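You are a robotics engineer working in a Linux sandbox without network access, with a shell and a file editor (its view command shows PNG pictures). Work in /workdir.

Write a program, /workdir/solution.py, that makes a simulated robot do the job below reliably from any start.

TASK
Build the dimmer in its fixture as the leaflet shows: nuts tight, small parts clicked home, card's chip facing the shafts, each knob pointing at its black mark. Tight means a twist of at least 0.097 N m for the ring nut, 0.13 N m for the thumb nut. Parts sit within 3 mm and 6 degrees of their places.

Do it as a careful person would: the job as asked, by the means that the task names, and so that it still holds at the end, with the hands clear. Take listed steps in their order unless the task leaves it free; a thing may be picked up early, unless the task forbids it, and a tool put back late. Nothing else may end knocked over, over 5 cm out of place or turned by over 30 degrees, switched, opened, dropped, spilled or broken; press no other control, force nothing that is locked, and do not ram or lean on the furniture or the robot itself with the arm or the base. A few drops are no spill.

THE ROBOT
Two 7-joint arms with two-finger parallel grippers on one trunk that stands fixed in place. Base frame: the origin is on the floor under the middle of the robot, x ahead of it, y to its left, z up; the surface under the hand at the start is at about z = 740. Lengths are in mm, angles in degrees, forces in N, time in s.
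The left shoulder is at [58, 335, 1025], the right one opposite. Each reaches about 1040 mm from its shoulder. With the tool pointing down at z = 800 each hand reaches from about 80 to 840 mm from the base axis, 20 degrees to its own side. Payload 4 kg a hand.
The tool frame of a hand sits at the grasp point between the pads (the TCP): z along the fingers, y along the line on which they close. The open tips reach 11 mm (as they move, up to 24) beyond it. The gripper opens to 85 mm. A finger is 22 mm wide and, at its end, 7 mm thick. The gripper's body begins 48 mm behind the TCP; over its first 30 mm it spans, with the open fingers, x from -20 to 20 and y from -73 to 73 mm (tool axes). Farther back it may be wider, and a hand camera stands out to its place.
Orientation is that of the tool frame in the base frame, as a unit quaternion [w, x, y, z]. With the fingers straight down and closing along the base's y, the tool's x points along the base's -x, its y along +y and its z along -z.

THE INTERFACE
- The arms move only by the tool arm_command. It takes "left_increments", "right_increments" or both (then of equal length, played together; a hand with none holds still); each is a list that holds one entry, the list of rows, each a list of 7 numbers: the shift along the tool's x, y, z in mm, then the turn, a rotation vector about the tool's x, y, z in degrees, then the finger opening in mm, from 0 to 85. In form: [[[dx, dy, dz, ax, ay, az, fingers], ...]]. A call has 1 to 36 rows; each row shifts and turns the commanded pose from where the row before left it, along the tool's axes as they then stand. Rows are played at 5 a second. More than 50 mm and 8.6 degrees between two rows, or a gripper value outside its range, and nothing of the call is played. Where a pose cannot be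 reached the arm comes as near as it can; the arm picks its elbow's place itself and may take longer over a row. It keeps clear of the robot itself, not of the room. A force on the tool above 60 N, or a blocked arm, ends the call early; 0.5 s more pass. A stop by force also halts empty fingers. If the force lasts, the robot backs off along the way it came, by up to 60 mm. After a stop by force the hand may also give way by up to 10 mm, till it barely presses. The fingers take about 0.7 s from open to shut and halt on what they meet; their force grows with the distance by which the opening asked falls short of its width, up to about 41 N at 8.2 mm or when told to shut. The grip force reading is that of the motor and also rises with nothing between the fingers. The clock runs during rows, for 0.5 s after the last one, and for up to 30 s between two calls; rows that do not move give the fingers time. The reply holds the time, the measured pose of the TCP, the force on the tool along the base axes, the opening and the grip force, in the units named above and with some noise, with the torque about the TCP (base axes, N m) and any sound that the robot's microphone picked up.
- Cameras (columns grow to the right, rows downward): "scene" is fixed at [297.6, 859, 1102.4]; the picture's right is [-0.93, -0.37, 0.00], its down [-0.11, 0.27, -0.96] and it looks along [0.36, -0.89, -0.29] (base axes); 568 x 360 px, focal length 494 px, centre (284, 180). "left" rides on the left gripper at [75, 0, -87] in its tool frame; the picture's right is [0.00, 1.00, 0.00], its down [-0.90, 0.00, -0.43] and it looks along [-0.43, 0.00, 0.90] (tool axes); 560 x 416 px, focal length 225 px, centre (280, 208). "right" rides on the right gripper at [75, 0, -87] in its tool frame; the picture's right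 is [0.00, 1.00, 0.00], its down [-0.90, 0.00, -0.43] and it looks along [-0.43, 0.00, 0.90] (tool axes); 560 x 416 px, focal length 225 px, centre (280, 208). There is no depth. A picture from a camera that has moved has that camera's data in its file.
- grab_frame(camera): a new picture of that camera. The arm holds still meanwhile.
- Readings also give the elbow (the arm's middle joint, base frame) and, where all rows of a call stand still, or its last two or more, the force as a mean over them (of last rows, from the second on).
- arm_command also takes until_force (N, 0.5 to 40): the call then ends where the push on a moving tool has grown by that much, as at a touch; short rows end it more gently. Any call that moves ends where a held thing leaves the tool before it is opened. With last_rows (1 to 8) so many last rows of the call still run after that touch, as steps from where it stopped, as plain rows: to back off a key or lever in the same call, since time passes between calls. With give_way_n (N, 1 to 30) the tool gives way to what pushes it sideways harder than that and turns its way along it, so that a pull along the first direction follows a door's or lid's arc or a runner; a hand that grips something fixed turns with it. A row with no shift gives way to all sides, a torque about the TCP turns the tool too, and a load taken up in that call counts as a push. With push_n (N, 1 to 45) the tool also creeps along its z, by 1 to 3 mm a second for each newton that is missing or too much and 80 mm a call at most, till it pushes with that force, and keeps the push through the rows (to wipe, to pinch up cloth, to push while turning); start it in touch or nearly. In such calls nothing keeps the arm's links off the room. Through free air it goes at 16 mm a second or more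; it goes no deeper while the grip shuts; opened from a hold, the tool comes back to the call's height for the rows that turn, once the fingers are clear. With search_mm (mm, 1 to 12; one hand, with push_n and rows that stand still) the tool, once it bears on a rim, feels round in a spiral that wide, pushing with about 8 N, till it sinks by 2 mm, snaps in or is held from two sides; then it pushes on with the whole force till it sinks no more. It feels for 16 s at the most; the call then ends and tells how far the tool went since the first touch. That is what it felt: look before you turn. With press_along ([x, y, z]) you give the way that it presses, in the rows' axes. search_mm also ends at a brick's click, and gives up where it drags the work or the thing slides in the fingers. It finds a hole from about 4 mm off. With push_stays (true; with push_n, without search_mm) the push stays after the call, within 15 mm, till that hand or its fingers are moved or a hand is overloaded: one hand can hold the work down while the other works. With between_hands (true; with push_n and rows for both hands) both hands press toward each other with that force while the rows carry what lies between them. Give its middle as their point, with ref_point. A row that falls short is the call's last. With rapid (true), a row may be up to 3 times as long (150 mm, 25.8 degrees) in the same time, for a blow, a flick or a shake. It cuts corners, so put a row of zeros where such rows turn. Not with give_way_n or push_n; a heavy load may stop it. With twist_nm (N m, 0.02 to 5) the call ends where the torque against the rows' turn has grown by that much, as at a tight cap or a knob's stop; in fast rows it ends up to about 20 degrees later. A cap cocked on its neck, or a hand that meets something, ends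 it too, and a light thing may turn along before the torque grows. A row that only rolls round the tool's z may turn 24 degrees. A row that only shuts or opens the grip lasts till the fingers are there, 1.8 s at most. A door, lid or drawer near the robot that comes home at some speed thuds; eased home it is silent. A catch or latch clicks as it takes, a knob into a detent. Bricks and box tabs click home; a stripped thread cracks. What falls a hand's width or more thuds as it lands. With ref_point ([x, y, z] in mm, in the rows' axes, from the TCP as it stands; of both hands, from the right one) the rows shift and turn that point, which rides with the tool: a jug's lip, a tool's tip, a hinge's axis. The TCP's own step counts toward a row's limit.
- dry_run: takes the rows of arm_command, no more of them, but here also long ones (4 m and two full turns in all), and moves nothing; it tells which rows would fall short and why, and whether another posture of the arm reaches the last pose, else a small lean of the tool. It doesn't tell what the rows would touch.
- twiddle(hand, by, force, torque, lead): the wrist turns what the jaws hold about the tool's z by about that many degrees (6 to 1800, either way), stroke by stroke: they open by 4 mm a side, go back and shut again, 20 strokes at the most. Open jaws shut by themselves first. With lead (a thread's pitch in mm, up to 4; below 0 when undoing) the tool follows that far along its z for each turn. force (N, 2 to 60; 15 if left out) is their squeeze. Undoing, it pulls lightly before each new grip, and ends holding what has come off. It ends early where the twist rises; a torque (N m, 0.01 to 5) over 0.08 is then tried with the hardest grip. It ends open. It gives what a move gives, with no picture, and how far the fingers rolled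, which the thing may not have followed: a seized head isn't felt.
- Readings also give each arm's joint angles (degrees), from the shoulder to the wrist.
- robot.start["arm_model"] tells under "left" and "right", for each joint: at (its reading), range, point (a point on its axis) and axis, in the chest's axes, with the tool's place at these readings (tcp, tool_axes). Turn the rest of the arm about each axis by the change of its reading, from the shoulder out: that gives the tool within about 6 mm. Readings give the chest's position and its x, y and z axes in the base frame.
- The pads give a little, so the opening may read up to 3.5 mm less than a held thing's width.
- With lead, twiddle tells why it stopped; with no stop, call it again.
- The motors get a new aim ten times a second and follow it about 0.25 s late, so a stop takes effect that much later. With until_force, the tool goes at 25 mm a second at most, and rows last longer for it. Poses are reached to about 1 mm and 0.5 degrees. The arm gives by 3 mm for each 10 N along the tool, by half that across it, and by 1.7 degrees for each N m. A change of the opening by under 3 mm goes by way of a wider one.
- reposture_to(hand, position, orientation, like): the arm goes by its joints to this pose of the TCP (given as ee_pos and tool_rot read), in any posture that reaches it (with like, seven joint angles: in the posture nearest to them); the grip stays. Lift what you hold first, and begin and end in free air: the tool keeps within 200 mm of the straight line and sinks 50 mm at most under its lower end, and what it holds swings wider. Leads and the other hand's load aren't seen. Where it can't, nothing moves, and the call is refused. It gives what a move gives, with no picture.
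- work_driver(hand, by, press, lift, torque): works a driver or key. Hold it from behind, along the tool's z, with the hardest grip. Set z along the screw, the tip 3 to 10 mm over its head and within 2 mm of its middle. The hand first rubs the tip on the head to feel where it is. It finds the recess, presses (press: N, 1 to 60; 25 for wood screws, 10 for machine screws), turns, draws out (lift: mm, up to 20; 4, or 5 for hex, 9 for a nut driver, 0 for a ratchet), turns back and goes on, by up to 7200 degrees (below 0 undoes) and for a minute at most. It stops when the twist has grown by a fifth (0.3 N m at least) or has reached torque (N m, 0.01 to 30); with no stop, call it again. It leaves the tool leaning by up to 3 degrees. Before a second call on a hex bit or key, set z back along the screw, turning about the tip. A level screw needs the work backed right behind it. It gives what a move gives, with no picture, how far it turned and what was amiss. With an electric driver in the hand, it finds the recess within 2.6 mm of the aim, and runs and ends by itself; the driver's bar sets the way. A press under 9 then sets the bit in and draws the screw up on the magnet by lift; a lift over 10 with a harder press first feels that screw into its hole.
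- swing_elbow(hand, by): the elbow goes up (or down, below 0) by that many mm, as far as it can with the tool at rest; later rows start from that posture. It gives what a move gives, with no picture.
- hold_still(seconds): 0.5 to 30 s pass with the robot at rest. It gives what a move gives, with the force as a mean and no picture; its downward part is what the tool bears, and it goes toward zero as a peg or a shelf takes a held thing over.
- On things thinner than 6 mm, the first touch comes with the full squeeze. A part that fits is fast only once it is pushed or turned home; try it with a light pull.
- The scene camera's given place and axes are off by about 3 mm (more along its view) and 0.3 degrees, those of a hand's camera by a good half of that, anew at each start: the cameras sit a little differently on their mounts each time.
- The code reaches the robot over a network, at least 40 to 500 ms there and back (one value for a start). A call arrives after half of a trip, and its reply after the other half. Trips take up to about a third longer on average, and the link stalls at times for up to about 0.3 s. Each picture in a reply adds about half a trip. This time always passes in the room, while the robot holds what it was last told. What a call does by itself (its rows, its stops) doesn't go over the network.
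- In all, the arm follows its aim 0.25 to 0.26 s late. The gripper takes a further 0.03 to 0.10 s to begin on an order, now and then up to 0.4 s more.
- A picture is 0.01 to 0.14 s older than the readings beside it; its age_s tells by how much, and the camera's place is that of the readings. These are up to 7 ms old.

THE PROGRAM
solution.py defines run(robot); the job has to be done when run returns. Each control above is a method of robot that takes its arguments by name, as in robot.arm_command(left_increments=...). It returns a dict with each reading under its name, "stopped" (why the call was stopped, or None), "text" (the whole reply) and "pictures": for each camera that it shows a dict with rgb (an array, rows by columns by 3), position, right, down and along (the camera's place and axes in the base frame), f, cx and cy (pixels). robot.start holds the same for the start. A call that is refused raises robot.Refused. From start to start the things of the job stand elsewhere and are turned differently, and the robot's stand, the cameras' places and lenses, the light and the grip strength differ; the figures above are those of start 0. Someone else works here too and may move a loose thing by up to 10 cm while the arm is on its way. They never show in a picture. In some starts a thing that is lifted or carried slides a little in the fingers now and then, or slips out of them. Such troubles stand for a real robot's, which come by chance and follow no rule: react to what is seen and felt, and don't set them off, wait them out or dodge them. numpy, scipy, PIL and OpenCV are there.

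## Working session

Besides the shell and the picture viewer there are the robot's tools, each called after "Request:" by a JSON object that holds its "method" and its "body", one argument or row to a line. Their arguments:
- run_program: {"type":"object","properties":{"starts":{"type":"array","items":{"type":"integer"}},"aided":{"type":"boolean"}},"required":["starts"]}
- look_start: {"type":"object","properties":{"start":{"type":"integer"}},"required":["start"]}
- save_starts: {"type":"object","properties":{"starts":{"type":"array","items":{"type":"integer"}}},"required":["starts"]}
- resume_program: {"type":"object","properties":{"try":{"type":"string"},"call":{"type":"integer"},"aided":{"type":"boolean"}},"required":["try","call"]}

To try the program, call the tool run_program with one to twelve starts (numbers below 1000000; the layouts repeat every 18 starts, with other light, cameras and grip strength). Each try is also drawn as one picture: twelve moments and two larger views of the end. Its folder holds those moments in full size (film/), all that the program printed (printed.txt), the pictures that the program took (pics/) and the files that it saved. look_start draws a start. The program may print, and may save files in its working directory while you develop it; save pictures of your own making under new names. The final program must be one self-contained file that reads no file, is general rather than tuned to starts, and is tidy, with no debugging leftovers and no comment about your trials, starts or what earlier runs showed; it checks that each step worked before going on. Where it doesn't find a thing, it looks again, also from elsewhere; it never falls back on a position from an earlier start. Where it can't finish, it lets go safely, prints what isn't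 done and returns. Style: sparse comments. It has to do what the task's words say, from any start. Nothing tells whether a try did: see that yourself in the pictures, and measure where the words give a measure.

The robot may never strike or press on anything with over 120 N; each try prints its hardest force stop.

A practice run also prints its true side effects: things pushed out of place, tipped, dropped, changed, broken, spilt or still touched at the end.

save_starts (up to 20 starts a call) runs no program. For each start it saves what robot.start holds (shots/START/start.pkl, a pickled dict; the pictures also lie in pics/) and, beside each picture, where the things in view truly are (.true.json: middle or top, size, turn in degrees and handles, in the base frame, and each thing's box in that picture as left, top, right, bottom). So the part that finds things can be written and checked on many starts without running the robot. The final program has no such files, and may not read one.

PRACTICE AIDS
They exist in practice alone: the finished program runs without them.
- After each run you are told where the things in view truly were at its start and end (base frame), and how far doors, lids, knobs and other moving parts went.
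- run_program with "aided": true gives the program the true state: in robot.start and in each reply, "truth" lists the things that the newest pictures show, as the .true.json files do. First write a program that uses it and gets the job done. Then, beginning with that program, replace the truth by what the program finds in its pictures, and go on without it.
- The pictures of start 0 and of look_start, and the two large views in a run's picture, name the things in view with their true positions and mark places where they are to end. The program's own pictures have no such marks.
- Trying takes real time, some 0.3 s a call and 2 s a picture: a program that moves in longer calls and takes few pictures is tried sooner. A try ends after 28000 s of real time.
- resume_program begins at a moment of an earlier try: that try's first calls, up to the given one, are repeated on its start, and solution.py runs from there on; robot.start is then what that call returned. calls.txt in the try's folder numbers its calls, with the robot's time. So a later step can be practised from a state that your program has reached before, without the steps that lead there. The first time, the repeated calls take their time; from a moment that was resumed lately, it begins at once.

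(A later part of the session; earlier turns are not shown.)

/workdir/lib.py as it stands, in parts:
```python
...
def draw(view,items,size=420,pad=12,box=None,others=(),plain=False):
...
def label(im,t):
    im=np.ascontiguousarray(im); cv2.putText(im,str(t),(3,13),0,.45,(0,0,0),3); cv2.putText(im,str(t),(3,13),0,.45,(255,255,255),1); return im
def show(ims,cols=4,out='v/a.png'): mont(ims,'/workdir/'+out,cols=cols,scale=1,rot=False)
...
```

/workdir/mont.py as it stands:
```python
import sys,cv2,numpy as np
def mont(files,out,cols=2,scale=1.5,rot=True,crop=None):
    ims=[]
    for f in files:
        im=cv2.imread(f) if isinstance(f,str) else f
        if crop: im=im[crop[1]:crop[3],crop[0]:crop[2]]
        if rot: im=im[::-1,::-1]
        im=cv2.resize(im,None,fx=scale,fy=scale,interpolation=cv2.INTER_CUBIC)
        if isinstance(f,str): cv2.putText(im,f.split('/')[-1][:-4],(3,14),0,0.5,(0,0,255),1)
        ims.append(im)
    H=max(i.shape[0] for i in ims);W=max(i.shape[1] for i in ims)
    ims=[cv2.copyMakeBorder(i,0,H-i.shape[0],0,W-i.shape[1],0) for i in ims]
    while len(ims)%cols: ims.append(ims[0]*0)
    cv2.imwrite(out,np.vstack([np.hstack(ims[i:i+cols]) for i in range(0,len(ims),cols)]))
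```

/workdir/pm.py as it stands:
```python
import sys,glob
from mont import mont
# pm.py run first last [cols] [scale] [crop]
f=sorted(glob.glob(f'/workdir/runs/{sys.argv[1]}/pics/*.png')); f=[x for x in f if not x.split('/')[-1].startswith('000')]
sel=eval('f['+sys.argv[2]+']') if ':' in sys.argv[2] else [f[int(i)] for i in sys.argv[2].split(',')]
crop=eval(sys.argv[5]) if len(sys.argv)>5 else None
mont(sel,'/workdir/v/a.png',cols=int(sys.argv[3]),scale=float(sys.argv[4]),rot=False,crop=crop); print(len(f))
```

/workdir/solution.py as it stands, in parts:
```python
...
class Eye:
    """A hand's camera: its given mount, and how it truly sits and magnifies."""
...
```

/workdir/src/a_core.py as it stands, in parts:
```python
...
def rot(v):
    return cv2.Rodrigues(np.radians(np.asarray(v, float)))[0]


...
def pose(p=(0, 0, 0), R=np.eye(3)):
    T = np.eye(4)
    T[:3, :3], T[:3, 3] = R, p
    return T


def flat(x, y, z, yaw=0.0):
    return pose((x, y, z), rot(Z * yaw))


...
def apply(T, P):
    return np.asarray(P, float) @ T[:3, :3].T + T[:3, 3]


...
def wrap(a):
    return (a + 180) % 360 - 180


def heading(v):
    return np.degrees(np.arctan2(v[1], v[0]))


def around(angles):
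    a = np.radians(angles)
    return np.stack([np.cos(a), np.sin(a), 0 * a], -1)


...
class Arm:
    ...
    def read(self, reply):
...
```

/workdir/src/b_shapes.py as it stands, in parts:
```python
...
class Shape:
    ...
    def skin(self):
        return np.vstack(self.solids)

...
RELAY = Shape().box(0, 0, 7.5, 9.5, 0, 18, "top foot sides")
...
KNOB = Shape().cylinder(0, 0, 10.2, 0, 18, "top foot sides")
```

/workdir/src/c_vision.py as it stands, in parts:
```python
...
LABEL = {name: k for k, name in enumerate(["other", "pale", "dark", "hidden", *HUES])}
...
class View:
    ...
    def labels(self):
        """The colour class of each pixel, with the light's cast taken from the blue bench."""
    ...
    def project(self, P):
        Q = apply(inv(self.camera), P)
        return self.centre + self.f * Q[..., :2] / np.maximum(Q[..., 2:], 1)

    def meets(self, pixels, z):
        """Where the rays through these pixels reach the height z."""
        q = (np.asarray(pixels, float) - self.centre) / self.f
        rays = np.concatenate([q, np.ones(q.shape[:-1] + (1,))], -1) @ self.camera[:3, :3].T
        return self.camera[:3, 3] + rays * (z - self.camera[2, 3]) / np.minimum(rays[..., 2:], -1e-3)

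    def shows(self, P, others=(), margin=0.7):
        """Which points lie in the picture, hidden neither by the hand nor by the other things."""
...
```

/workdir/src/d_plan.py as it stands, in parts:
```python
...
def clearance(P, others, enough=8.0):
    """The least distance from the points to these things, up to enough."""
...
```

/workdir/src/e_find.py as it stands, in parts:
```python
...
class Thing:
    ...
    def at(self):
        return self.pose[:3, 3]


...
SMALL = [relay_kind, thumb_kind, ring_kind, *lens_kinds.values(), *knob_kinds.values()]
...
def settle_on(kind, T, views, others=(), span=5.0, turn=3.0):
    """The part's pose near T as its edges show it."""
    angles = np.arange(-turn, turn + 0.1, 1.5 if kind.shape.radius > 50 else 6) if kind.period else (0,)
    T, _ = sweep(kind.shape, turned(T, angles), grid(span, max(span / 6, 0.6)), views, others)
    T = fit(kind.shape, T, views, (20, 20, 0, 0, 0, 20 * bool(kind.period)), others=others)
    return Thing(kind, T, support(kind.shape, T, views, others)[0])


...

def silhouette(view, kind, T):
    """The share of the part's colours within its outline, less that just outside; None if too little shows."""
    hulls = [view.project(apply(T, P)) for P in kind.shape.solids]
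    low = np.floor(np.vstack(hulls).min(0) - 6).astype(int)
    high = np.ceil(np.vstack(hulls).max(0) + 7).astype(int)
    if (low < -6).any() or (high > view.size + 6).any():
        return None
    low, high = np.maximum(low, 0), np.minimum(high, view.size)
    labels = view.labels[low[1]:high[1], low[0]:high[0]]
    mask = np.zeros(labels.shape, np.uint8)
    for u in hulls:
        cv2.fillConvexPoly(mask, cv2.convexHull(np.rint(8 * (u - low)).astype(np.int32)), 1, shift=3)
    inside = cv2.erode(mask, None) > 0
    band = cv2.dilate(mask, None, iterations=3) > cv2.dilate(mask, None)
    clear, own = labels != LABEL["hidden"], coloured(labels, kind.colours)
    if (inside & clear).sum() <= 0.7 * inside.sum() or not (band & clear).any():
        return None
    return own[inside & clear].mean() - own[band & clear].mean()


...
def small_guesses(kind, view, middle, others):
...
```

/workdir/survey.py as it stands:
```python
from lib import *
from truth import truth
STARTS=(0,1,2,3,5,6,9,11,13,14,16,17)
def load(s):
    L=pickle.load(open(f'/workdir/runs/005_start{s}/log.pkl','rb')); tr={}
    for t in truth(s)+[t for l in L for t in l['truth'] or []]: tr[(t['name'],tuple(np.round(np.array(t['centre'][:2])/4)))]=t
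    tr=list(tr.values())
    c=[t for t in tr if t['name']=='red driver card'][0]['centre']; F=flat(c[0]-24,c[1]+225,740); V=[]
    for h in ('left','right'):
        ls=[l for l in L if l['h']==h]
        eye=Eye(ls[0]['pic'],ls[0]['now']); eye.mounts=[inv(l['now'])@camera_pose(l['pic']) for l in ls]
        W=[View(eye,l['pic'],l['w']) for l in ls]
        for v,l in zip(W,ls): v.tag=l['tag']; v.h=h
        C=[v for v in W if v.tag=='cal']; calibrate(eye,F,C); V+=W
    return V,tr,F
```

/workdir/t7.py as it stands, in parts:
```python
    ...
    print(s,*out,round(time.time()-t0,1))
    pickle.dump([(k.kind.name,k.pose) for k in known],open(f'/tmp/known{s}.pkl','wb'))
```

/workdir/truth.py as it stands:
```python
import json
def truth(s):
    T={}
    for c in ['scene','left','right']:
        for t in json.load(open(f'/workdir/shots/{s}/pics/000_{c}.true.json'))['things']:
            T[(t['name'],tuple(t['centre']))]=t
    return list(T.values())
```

View /workdir/v/a.png

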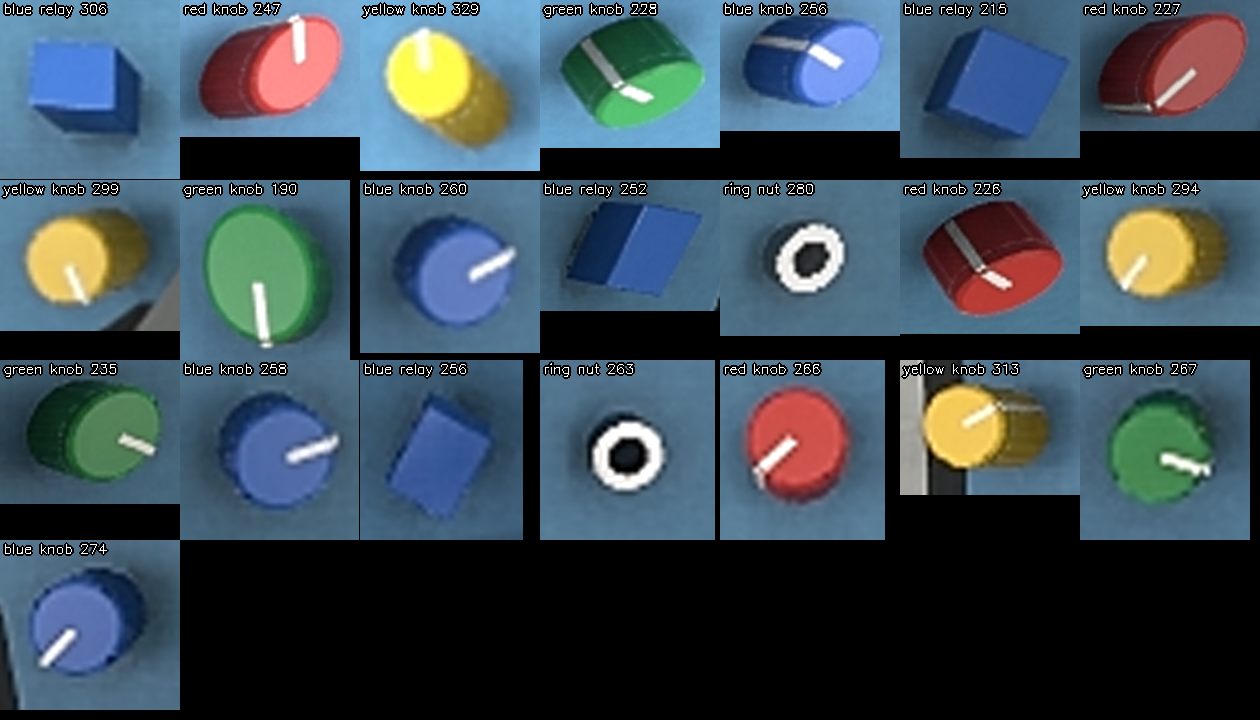

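```bash
cd /workdir && python - <<'E'
p='/workdir/src/e_find.py'; s=open(p).read()
s=s.replace('''    return own[inside & clear].mean() - own[band & clear].mean()
''','''    ground = (labels[band & clear] == LABEL["bench"]).mean() if on_bench else 1
    return (own[inside & clear].mean() - own[band & clear].mean()) * min(0.6 + ground, 1)
''').replace("def silhouette(view, kind, T):","def silhouette(view, kind, T, on_bench=True):")
s+='''

def hole_light(view, kind, T):
    """The brightness of the middle of a part's top, as a share of that around it."""
    top = Z * kind.shape.skin[:, 2].max()
    middle, rim = (view.colour(apply(T, top + r * around(np.arange(0, 360, 30)))).sum(1) for r in (1.0, 5.6))
    return middle.mean() / (np.median(rim) + 1)


def pointer(view, T):
    """The heading of the white line on a knob's top, and how clearly it stands out."""
    radii, across = np.arange(2.5, 8.3, 0.5), np.arange(-2.5, 2.6, 0.25)
    angles = np.arange(0, 360, 4)
    white = view.colour(apply(T, Z * 18.3 + radii[:, None, None] * around(angles))).min(2)
    ground, along = np.median(white), np.percentile(white, 35, axis=0)
    angle = angles[white.mean(0).argmax()]
    for _ in range(2):
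        out, side = around([angle, angle + 90])
        strip = view.colour(apply(T, Z * 18.3 + radii[:, None, None] * out + across[:, None] * side)).min(2) - ground
        weight = np.maximum(strip - 0.4 * strip.max(1, keepdims=True), 1e-3)
        centres = (weight * across).sum(1) / weight.sum(1)
        lever = np.append(radii, [0] * 3)
        angle += np.degrees(np.polyfit(lever, np.append(centres, [0] * 3), 1)[0])
    return heading(T[:3, :3] @ around(angle)), (along.max() - ground) / (along.max() + 1)


def sighting(kind, view, T, table, others):
    """The part near T in this view, scored by outline, edges and marks."""
    thing = settle_on(kind, T, [view], others, 2.5, 90)
    thing.score = (silhouette(view, kind, thing.pose, T[2, 3] < table + 1) or 0) * min(0.3 + thing.score, 1)
    if (hole_light(view, kind, thing.pose) < 0.6) != (kind in (thumb_kind, ring_kind)):
        thing.score *= 0.4
    if kind.shape in (KNOB, RELAY):
        angle, clearly = pointer(view, thing.pose)
        if (clearly > 0.2) != (kind.shape is KNOB):
            thing.score *= 0.6
        if kind.shape is KNOB:
            thing.pose = flat(*thing.at, angle)
    return thing


def find_small(views, middle, others, reach=np.inf, centre=None):
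    """The small parts that stand in these views, the surest first."""
    found = []
    for kind, view in itertools.product(SMALL, views):
        for T in small_guesses(kind, view, middle, others):
            if centre is not None and np.linalg.norm(T[:2, 3] - centre[:2]) > reach:
                continue
            if clearance(apply(T, [Z * 6]), others) > 3 and (silhouette(view, kind, T, False) or 0) > 0.3:
                thing = sighting(kind, view, T, middle[2], others)
                agree = [silhouette(second, kind, thing.pose, False) for second in views if second is not view
                         and second.shows(apply(thing.pose, kind.shape.skin), others).mean() > 0.8]
                agree = [share for share in agree if share is not None]
                thing.score *= np.clip(0.6 + np.mean(agree), 0.6, 1) if agree else 0.95
                found.append(thing)
    kept = []
    for thing in sorted(found, key=lambda thing: -thing.score):
        if thing.score > 0.45 and all(np.linalg.norm(thing.at - other.at) > 12 for other in kept):
            kept.append(thing)
    return kept
'''
open(p,'w').write(s)
p='/workdir/src/c_vision.py'; s=open(p).read()
s=s.replace('''    def meets(self''','''    def colour(self, P):
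        u = self.project(P).astype(np.float32)
        return cv2.remap(self.smooth, u.reshape(1, -1, 2), None, cv2.INTER_LINEAR).reshape(P.shape)

    def meets(self''')
open(p,'w').write(s)
E
cat > t9.py <<'E'
from survey import *
import collections
KN={k.name:k for k in (fixture_kind,tray_kind,cover_kind,board_kind)}
def tname(n): return n.replace(' lamp','').replace('blue relay','relay')
for s in [int(a) for a in sys.argv[1:]] or STARTS:
    V,tr,F=load(s); V=[v for v in V if v.tag!='cal']
    known=[Thing(KN[n],T) for n,T in pickle.load(open(f'/tmp/known{s}.pkl','rb'))]; t0=time.time()
    found=find_small(V,F[:3,3],known); need={k:1 for k in SMALL}; need[thumb_kind]=2; need[ring_kind]=4; bad=[]; low=[]; ya=[]
    for th in found:
        t=min(tr,key=lambda t:np.hypot(*(t['centre'][:2]-th.at[:2]))); d=np.hypot(*(t['centre'][:2]-th.at[:2]))
        need[th.kind]-=1
        if need[th.kind]<0 or (d>5 or tname(t['name'])!=th.kind.name) and th.kind is not thumb_kind: bad.append((th.kind.name,int(th.score*100),tname(t['name']),int(d),(th.at-F[:3,3]).round()))
        else:
            low.append((int(th.score*100),th.kind.name))
            if th.kind.shape is KNOB: ya.append(round(wrap(heading(th.pose[:3,0])-t['yaw'])))
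    print(s,round(time.time()-t0,1),'missing',[k.name for k in need if need[k]>0],'low',sorted(low)[:2],'yaw',ya,'\n    bad',bad)
E
python t9.py
```

```text
0 3.0 missing ['ring nut'] low [(77, 'ring nut'), (82, 'relay')] yaw [-133, -134, -133, -135] 
    bad [('blue knob', 57, 'red lens', 159, array([  57., -535.,    0.]))]
1 2.2 missing [] low [(65, 'ring nut'), (82, 'green lens')] yaw [-134, -137, -133, -134] 
    bad [('relay', 95, 'relay', 5, array([ 166., -306.,   -0.]))]
2 1.8 missing ['relay'] low [(72, 'blue knob'), (80, 'green lens')] yaw [-133, -135, -134, -129] 
    bad [('green knob', 50, 'dimmer board', 48, array([ 53., 339.,   2.]))]
3 2.1 missing [] low [(70, 'blue knob'), (72, 'ring nut')] yaw [-132, -136, -137, -132] 
    bad [('blue knob', 59, 'ceramic fuse', 225, array([  58., -538.,    0.]))]
5 1.9 missing [] low [(73, 'green knob'), (75, 'blue knob')] yaw [-137, -136, -136, -132] 
    bad []
6 2.4 missing ['yellow knob'] low [(74, 'thumb nut'), (77, 'ring nut')] yaw [-132, -132, -137] 
    bad []
9 2.0 missing ['relay'] low [(68, 'blue knob'), (80, 'ring nut')] yaw [-135, -134, -134, -134] 
    bad [('blue knob', 57, 'ceramic fuse', 222, array([  59., -535.,   -0.]))]
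11 2.0 missing ['blue lens'] low [(67, 'yellow lens'), (79, 'blue knob')] yaw [-135, -135, -133, -138] 
    bad [('blue knob', 58, 'ceramic fuse', 221, array([  59., -534.,   -0.]))]
13 2.9 missing ['red lens'] low [(64, 'blue knob'), (72, 'ring nut')] yaw [-138, -137, -135, -138] 
    bad []
14 3.1 missing [] low [(82, 'blue lens'), (83, 'ring nut')] yaw [-136, -136, -134, -136] 
    bad [('blue knob', 58, 'green lens', 209, array([  60., -538.,    0.]))]
16 2.5 missing ['ring nut'] low [(72, 'red lens'), (76, 'ring nut')] yaw [-134, -133, -135, -136] 
    bad [('blue knob', 56, 'green lens', 166, array([  57., -534.,   -0.]))]
17 2.3 missing [] low [(68, 'blue knob'), (75, 'ring nut')] yaw [-135, -133, -136, -136] 
    bad [('blue knob', 56, 'ceramic fuse', 226, array([  59., -539.,    0.]))]
```

```bash
cd /workdir && cat > t11.py <<'E'
from survey import *
ims=[]
for s,n in ((0,(669,379)),(2,'relay'),(9,'relay'),(6,'yellow knob'),(11,'blue lamp'),(13,'red lamp'),(16,'ring'),(1,'relay')):
    V,tr,F=load(s); V=[v for v in V if v.tag!='cal']
    c=[t for t in tr if (n in t['name'] if isinstance(n,str) else tuple(t['centre'][:2])==n)]
    if s==16: print([t['centre'] for t in c]); c=[max(c,key=lambda t:t['centre'][1])]
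    if not c: print('none',s); continue
    t=c[0]; T=flat(*t['centre'][:2],740)
    for v in V:
        u=v.project(T[:3,3]+Z*9)
        if (u>0).all() and (u<v.size).all():
            ims.append(label(draw(v,[(KNOB,T)],160,box=(*(u-28),*(u+28)),plain=True),f"{s} {t['name']} {v.tag}"))
    print(s,t['name'],T[:3,3]-F[:3,3])
show(ims,cols=8)
E
python t11.py
```

```text
0 ring nut [ 29. 389.   0.]
2 blue relay [-171.  138.    0.]
9 blue relay [-163.  -17.    0.]
6 yellow knob [ 71. 363.   0.]
11 blue lamp lens [ -71. -163.    0.]
13 red lamp lens [ -25. -293.    0.]
[[457.0, 308.0, 744.0], [603.0, 275.0, 744.0], [430.0, 122.0, 744.0], [499.0, 41.0, 744.0]]
16 ring nut [-133.  368.    0.]
1 blue relay [ 161. -305.    0.]
```

View /workdir/v/a.png

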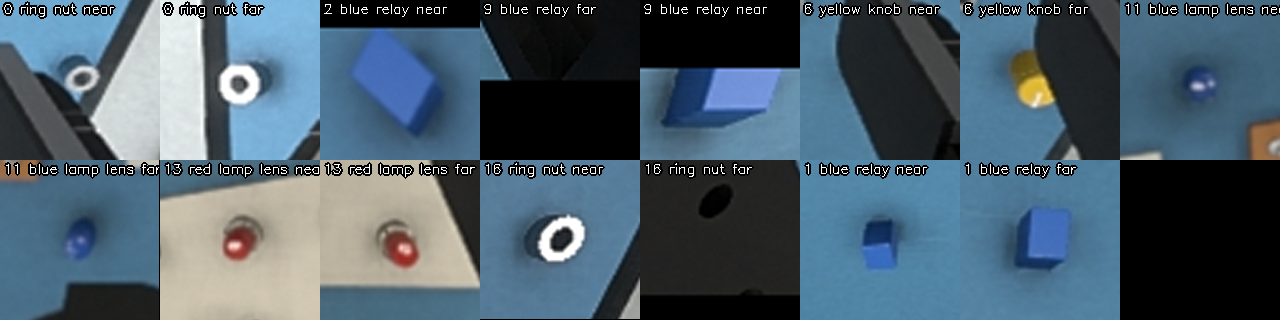

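```bash
cd /workdir && grep -h -E "SEARCH|snap|TWID|click" runs/0{06,07,08,09,10,11,12,13}_start12/out.txt | cut -c1-420 | head -60; cat e3.py | tail -40
```

```text
   #65 arm r10 until_force=10 t=116.3 [604.5, 80.1, 800.2] F[0.3, 0.7, -2.2] w18.9 g41.5 STOP stopped in row 7 (right hand): the force on the tool changed by as much as was asked; the commanded pose now lies on the row's line, as far along as the tool got | heard: snap | stopped in row 7 (right hand): the force on the tool changed by as much as was asked; the commanded pose now lies on the row's line, as far along as
   #110 arm r3 push_n=4 search_mm=2 press_along=[0.00283283852020198, -0.0028248361515008447, 0.9999919976312989] t=192.4 [601.0, 41.5, 797.9] F[0.3, 0.3, 0.8] w3.3 g36.7 STOP row 3: it sank and bears again, or is held from two sides [meas] | the right tool went since the first touch: [-2.4, 0.9, -5.6] | heard: snap
SEARCH (0.6, 0) [0.54 0.02 8.27] -> [-1.66  1.1  -0.64 -0.14 -0.11 -0.17] [0.3 0.3 0.8] 6.4 stopped in row 3 (right hand): it sank and bears again, or is held from two sides; the commanded pose is now the measured one ['the right tool went since the first touch: [-2.4, 0.9, -5.6]', 'heard: snap', 'stopped in row 3 (right hand): it sank and bears again, or is held from two sides; the commanded pose is now the measured
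   #135 arm r5 t=235.8 [603.4, -0.3, 791.2] F[-9.2, -5.1, 19.0] w32.0 g41.0 | heard: snap
SEARCH (0, 0) [-0.66 -0.24  4.78] -> [ 0.54 -0.39  4.79 -0.25  0.52 -0.55] [-3.9  1.1  5.6] 17.5  ['the left tool went since the first touch: [0.9, 0.2, 0.0]']
TWID {'by': 360, 'lead': 1.0, 'torque': 0.16} [ -1.49   0.23   4.4    0.33  -0.03 179.71] [0.4 0.1 0.4] 27.5 22.7 ['fingers rolled: 360.0', 'strokes: 3']
TWID {'by': 360, 'lead': 1.0, 'torque': 0.16} [ -1.33   0.26   4.09  -0.16  -0.46 179.71] [0.5 0.2 0.1] 27.5 31.4 ['fingers rolled: 360.0', 'strokes: 3']
TWID {'by': 360, 'lead': 1.0, 'torque': 0.16} [ -1.09   0.39   3.19  -0.29  -0.24 179.57] [-0.7  0.5  0.3] 27.5 32.0 ['fingers rolled: 360.0', 'strokes: 3']
TWID {'by': 1080, 'lead': 1.0, 'torque': 0.2} [ -1.73  -0.02   1.31   0.49  -0.82 179.45] [ 0.2  0.1 -0.2] 27.6 70.2 ['fingers rolled: 900.0', 'strokes: 6']
TWID {'by': 60, 'lead': 1.0, 'torque': 0.2} [  -1.52   -0.03    1.41   -0.4     1.16 -179.34] [ 0.  -0.4 -0.7] 26.4 13.6 ['fingers rolled: 60.0', 'strokes: 1']
TWID {'by': 360, 'lead': 1.0, 'torque': 0.15} [  0.24   0.38  -2.28  -0.56  -0.52 175.09] [-0.9 -0.2  0.5] 22.7 26.6 ['fingers rolled: 360.0', 'strokes: 3']
SEARCH (0, 0) [ 6.93  1.55 27.9 ] -> [-3.56 12.9  19.5   9.75  4.97  0.68] [-0.8 -0.4  1.3] 6.8  it sank and bears again, or is held from two sides; the com ['the right tool went since the first touch: [-8.9, 7.5, -5.0]', 'stops so far: 1, the hardest at 60 N']
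SEARCH (0, 0) [ 0.16 -0.42 -5.33] -> [  0.18  -0.19 -84.93   0.13  -0.12  -0.12] [ 0.1 -0.1 -0.1] 12.9  ['stops so far: 1, the hardest at 60 N']
TWID {'by': 720, 'lead': 0.75, 'torque': 0.15} [ 0.11 -0.7   0.07  0.16 -0.29 18.4 ] [-0.1  0.3  0.3] 22.9 13.2 the twist at the wrist rose to the torque asked for [33.0, 48.7, 16.7, 78.2, -14.8, 55.2, -101.5] ['fingers rolled: 31.0', 'strokes: 2', 'stopped: the twist at the wrist rose to the torque asked for']
TWID {'by': 720, 'lead': 0.75, 'torque': 0.15} [ 0.25 -0.47 -0.03  0.23 -0.38 13.94] [-0.8 -0.7 -0.2] 22.9 11.6 the twist at the wrist rose to the torque asked for [32.5, 48.5, 15.7, 78.4, -13.9, 54.7, -97.7] ['fingers rolled: 2.0', 'strokes: 2', 'stopped: the twist at the wrist rose to the torque asked for']
TWID {'by': 720, 'lead': 0.75, 'torque': 0.2} [  -0.41   -0.7     0.62   -0.28    0.1  -121.85] [0.7 0.8 0.2] 27.9 17.2 the twist at the wrist rose to the torque asked for [10.0, 49.2, -17.7, 78.2, 16.1, 55.3, 20.7] ['fingers rolled: 170.0', 'strokes: 3', 'stopped: the twist at the wrist rose to the torque asked for']
TWID {'by': 720, 'lead': 0.75, 'torque': 0.2} [  -0.23   -0.87    0.62   -0.09    0.07 -127.13] [ 0.  -0.7  0.5] 26.3 11.8 the twist at the wrist rose to the torque asked for [9.6, 49.3, -18.8, 78.2, 17.3, 55.4, 25.0] ['fingers rolled: 1.0', 'strokes: 2', 'stopped: the twist at the wrist rose to the torque asked for']
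   #260 arm r8 until_force=3 t=735.6 [607.7, 100.2, 809.1] F[-2.4, -1.2, -1.4] w11.7 g40.6 STOP row 8: force [line] | heard: snap
SEARCH (0, 0) [-0.86  0.4  -0.6 ] -> [-0.52  0.36 -0.6  -0.22  0.13 -1.15] [-3.6 -6.9  7.1] 17.5  ['the right tool went since the first touch: [0.1, 0.2, 0.0]']
   #278 arm l14 until_force=3 t=784.0 [580.0, 100.6, 827.1] F[2.5, -1.5, 0.3] w21.0 g41.0 STOP row 14: force [line] | heard: snap
SEARCH (0, 0) [-0.09  0.18  1.22] -> [-0.35  0.11  0.72  0.27  0.31  0.12] [-2.9 -3.9  7.1] 17.5  ['the left tool went since the first touch: [0.1, 0.0, -0.4]']
def run(robot):
    rb=Recorder(robot); a=Arm(rb,'left'); a.fingers=40
    cmd=a.now.copy()
    def play(rows,tag='',**kw):
        nonlocal cmd
        for r in rows: cmd=cmd@pose(r[:3],rot(r[3:6]))
        a.play(rows,**kw); say('@',tag,a.reply['t'],a.at-cmd[:3,3],rotvec(a.now@inv(cmd)))
    def to(T,tag,**kw):
        a.now=cmd; play(a.rows([T],**kw),tag)
    T=downward((590,40,860),175)
    to(T,'far')
    for i in range(14): play([a.still()],'still')
    for k in range(3):
        to(shifted(T,-Z*20),'down20')
        for i in range(3): play([a.still()],'still')
        to(shifted(T,-Z*30),'down10slow',speed=2)
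        for i in range(3): play([a.still()],'still')
        to(T,'up')
        for i in range(2): play([a.still()],'still')
    for i in range(8): to(shifted(T,X*.3*(i+1)),'x+.3')
    for i in range(8): to(shifted(T,X*2.4+Y*.3*(i+1)),'y+.3')
    for i in range(4):
        a.read(rb.hold_still(seconds=2)); say('@ hold',a.reply['t'],a.at-cmd[:3,3])
    for i in range(12): to(shifted(T,-Z*(i+1)),'z-1')
```

```bash
cd /workdir && sed -n 1,200p runs/013_start12/out.txt | cut -c1-200 | sed -n 20,75p; python pm.py 013_start12 -2: 2 1.1
```

```text
   #241 arm l4 t=675.6 [589.9, 141.0, 813.3] F[-0.1, 0.3, -0.5] w25.5 g0.0
      err [ 0.3  -0.42 -0.22 -0.03 -0.03 -0.15]
   #242 twi hand=left by=720 lead=0.75 torque=0.2 t=692.8 [589.9, 139.9, 813.7] F[0.7, 0.8, 0.2] w27.9 g0.0 STOP the twist at the wrist rose to the torque asked for | fingers rolled: 170.0 | strokes: 
TWID {'by': 720, 'lead': 0.75, 'torque': 0.2} [  -0.41   -0.7     0.62   -0.28    0.1  -121.85] [0.7 0.8 0.2] 27.9 17.2 the twist at the wrist rose to the torque asked for [10.0, 49.2, -17.7, 78.2, 16
   #243 gra camera=left pic2
[('thumb nut', [590.0, 140.0, 790.0], 113.0, 0, [784.0, 796.0]), ('thumb nut', [460.0, 269.0, 746.0], -143.0, 0, [740.0, 752.0])]
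   #244 twi hand=left by=720 lead=0.75 torque=0.2 t=704.6 [590.0, 139.7, 813.7] F[0.0, -0.7, 0.5] w26.3 g0.1 STOP the twist at the wrist rose to the torque asked for | fingers rolled: 1.0 | strokes: 2
TWID {'by': 720, 'lead': 0.75, 'torque': 0.2} [  -0.23   -0.87    0.62   -0.09    0.07 -127.13] [ 0.  -0.7  0.5] 26.3 11.8 the twist at the wrist rose to the torque asked for [9.6, 49.3, -18.8, 78.2, 
   #245 gra camera=left pic3
[('thumb nut', [590.0, 140.0, 790.0], 110.0, 0, [784.0, 796.0]), ('thumb nut', [460.0, 269.0, 746.0], -143.0, 0, [740.0, 752.0])]
   #246 arm l3 t=706.6 [589.4, 139.8, 859.9] F[-0.3, 0.0, 0.1] w25.5 g0.0
SAVED 246
plan 15.1 right yaw 270 270 w 12 pitch 0.0
   #247 arm l10 t=710.2 [468.1, 442.4, 902.0] F[0.0, 0.3, -0.1] w25.5 g0.0
   #248 arm r17 t=715.6 [516.9, -283.4, 817.0] F[0.0, -1.1, 0.3] w22.8 g0.1
   #249 gra camera=right pic4
hover [ 1.19 -0.43 -0.    0.    0.   -2.38] 0.5 (np.float64(0.7811604302231289), 27)
   #250 arm r4 t=718.1 [521.0, -282.7, 777.5] F[0.5, 1.5, 0.5] w22.8 g0.1
      err [-0.24  0.82  0.19 -0.08 -0.08  0.05]
   #251 arm r4 t=719.8 [520.4, -282.6, 771.6] F[-0.7, 0.2, -0.6] w22.8 g0.0
      err [-0.16  0.22  0.09 -0.08 -0.08 -0.11]
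   #252 arm r2 t=721.5 [520.5, -282.6, 771.7] F[0.9, -0.7, 0.2] w11.8 g40.2
took 11.8 [-0.16  0.32 -0.01 -0.08 -0.08 -0.11]
   #253 arm r2 t=722.7 [520.3, -282.6, 787.6] F[0.5, 0.3, 0.8] w11.8 g41.2
   #254 arm r12 t=726.1 [608.6, 100.6, 861.6] F[0.3, 0.7, 0.3] w11.7 g40.9
   #255 arm r4 t=727.7 [609.3, 99.5, 835.0] F[-0.2, -0.3, -0.2] w11.7 g40.8
      err [-0.21  0.45 -0.3  -0.11  0.02 -0.15]
   #256 gra camera=right pic5
inhand [-0.23  0.23  0.  ] [-0. -0.  0.] (np.float64(0.6396460495564531), 13) tool [-0.21  0.55 -0.29 -0.05  0.04 -0.05]
   #257 arm r4 t=729.9 [609.5, 99.1, 818.5] F[0.4, -0.3, -0.2] w11.7 g41.1
      err [-0.61  0.65  0.2  -0.11  0.02 -0.15]
   #258 arm r4 t=731.6 [609.5, 100.1, 818.5] F[0.5, 0.5, -0.2] w11.7 g40.4
      err [ 0.39  0.65  0.2  -0.11  0.02 -0.15]
   #259 arm r4 t=733.2 [609.6, 100.1, 818.6] F[0.5, 0.2, 0.9] w11.7 g41.3
      err [ 0.39  0.75  0.1  -0.11  0.02 -0.15]
SAVED 259
   #260 arm r8 until_force=3 t=735.6 [607.7, 100.2, 809.1] F[-2.4, -1.2, -1.4] w11.7 g40.6 STOP row 8: force [line] | heard: snap
down [-1.31  0.45 -0.6  -0.06  0.3  -0.17] [-2.4 -1.2 -1.4]
   #261 gra camera=right pic6
[('red lamp lens', [608.0, 100.0, 787.0], 135.0, 0, [778.0, 796.0])]
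   #262 arm r4 t=737.9 [608.2, 100.1, 809.1] F[-2.0, 0.1, -1.8] w11.7 g41.0
   #263 arm r3 push_n=15 search_mm=2 press_along=[8.002336682310946e-06, 0.005657652034394044, 0.9999839953266353] t=755.4 [608.4, 100.2, 809.1] F[-3.6, -6.9, 7.1] w11.7 g40.5 | the right tool went si
SEARCH (0, 0) [-0.86  0.4  -0.6 ] -> [-0.52  0.36 -0.6  -0.22  0.13 -1.15] [-3.6 -6.9  7.1] 17.5  ['the right tool went since the first touch: [0.1, 0.2, 0.0]']
   #264 arm r2 t=757.3 [608.7, 100.2, 809.6] F[0.9, -0.2, 0.6] w17.7 g0.0
   #265 arm r6 t=759.3 [607.5, 104.2, 847.2] F[0.7, 0.2, -0.3] w17.7 g0.1
   #266 gra camera=right pic7
[('red lamp lens', [608.0, 100.0, 787.0], 135.0, 0, [778.0, 796.0])]
SAVED 266
plan 0.1 left yaw 177 150 w 20.4 pitch 0.0
   #267 arm r13 t=763.6 [471.8, -357.9, 895.8] F[0.5, 0.1, 0.3] w17.7 g0.2
   #268 arm l12 t=766.9 [656.4, 256.2, 818.1] F[0.1, 0.0, 0.3] w32.1 g0.0
   #269 gra camera=left pic8
hover [-0.07 -0.72 -0.    0.   -0.   -9.34] 0.53 (np.float64(0.7719801703497446), 65)
   #270 arm l5 t=769.5 [657.6, 255.3, 776.5] F[0.6, 0.1, -0.7] w32.1 g0.1
      err [ 1.14 -0.9   1.95 -0.02 -0.23 -0.29]
   #271 arm l4 t=771.2 [655.9, 254.3, 772.9] F[-0.4, 0.1, -0.5] w32.1 g0.1
12
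```

View /workdir/v/a.png

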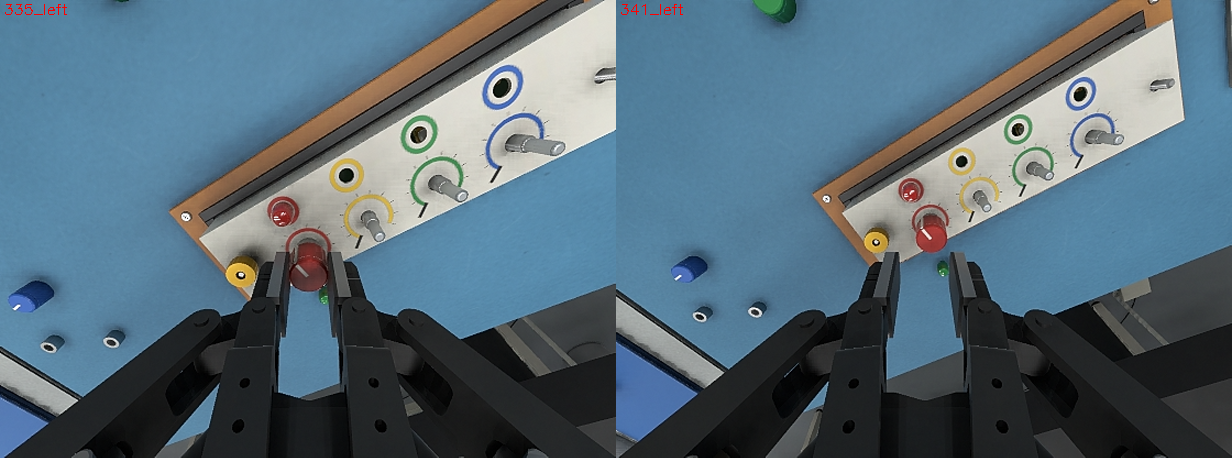

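```bash
cd /workdir && cat > t12.py <<'E'
from survey import *
ims=[]
for s in STARTS:
    V,tr,F=load(s); V=[v for v in V if v.tag=='far']; middle=F[:3,3]; cell=2.
    P = middle + np.stack([*np.mgrid[30:190, -260:231] * cell, np.full((160,491), 0)], 2)
    tot=np.zeros(P.shape,np.float32); seen = np.zeros(P.shape[:2], np.float32)
    for view in V:
        u = view.project(P).astype(np.float32)
        ok= cv2.remap(view.labels, u, None, cv2.INTER_NEAREST, borderValue=LABEL["hidden"]) != LABEL["hidden"]; seen +=ok
        tot+=cv2.remap(view.smooth,u,None,cv2.INTER_LINEAR)*ok[...,None]
    im=(tot/np.maximum(seen,1)[...,None]).astype(np.uint8)
    for x in (100,200,300): im[x//2-30,::6]=(255,0,255)
    ims.append(label(im[::-1,::-1,::-1].copy(),s))
show(ims,cols=3)
E
python t12.py; python - <<'E'
import json,glob,collections
c=collections.Counter()
for f in glob.glob('/workdir/shots/*/pics/*.true.json'):
    for t in json.load(open(f))['things']:
        c[t['name']]+=1
        if 'leaf' in t['name'] and 'scene' in f: print(f,t)
print(c)
E
```

```text
Counter({'ring nut': 216, 'dimmer board': 54, 'dimmer cover': 54, 'blue relay': 54, 'red driver card': 54, 'red knob': 54, 'red lamp lens': 54, 'yellow knob': 54, 'green knob': 54, 'blue knob': 54, 'ceramic fuse': 51, 'green lamp lens': 51, 'yellow lamp lens': 48, 'blue lamp lens': 9, 'thumb nut': 3})
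```

View /workdir/v/a.png

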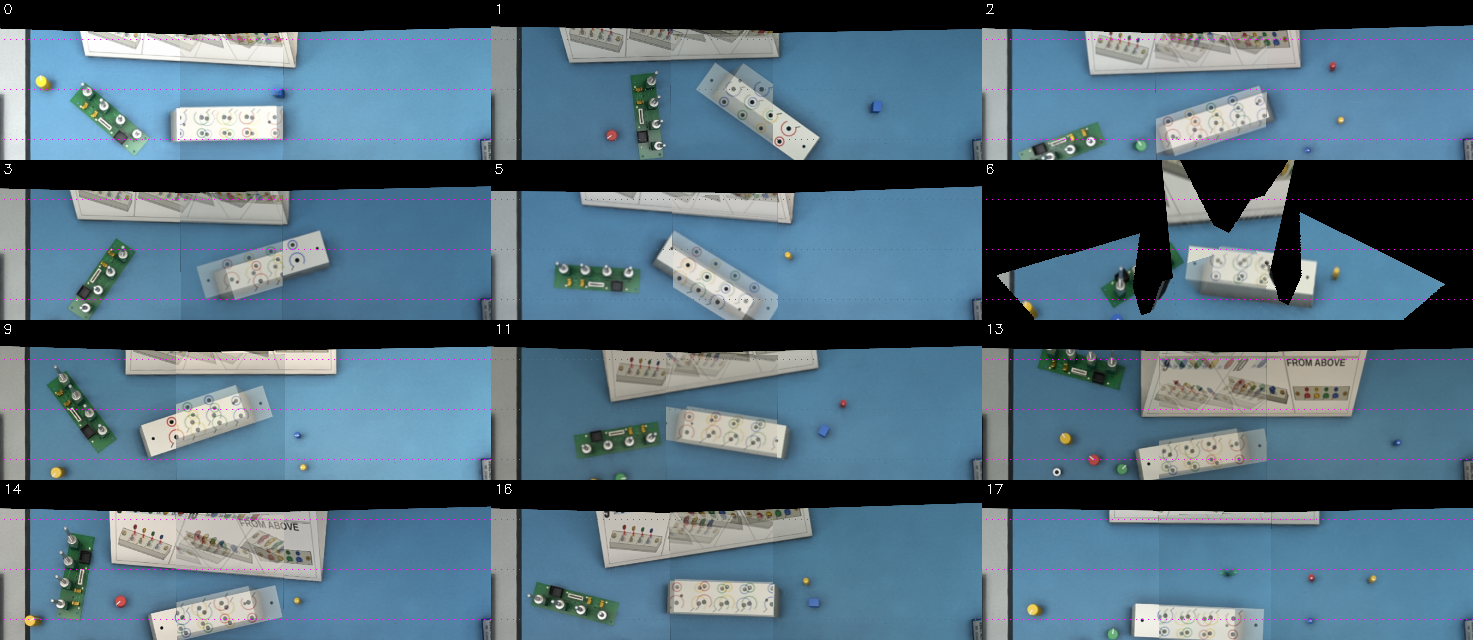

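```bash
cd /workdir && cat > t13.py <<'E'
from lib import *
from scipy.optimize import least_squares
st=pickle.load(open('shots/0/start.pkl','rb')); p=st['pictures']['scene']; v=View(Eye(p,np.eye(4)),p)
U=np.array([(50,255),(210,205),(160,72),(0,92)])
def P(x): return apply(flat(x[0],x[1],740,x[2])@pose(R=rot(Y*x[3])),[(0,x[4],0),(0,-x[4],0),(0,-x[4],x[5]),(0,x[4],x[5])])
r=least_squares(lambda x:(v.project(P(x))-U).ravel(),[900,100,0,25,210,297]); print(r.x,r.fun)
ims=[]
for s in (0,13,14,3):
    st=pickle.load(open(f'shots/{s}/start.pkl','rb')); ims.append(st['pictures']['scene']['rgb'][...,::-1].copy())
show(ims,cols=2)
E
python t13.py
```

```text
[888.55 134.26 -22.13  28.82 166.95 305.59] [ 2.16 -1.25 -1.51  1.23  2.12  4.71 -2.67 -3.43]
```

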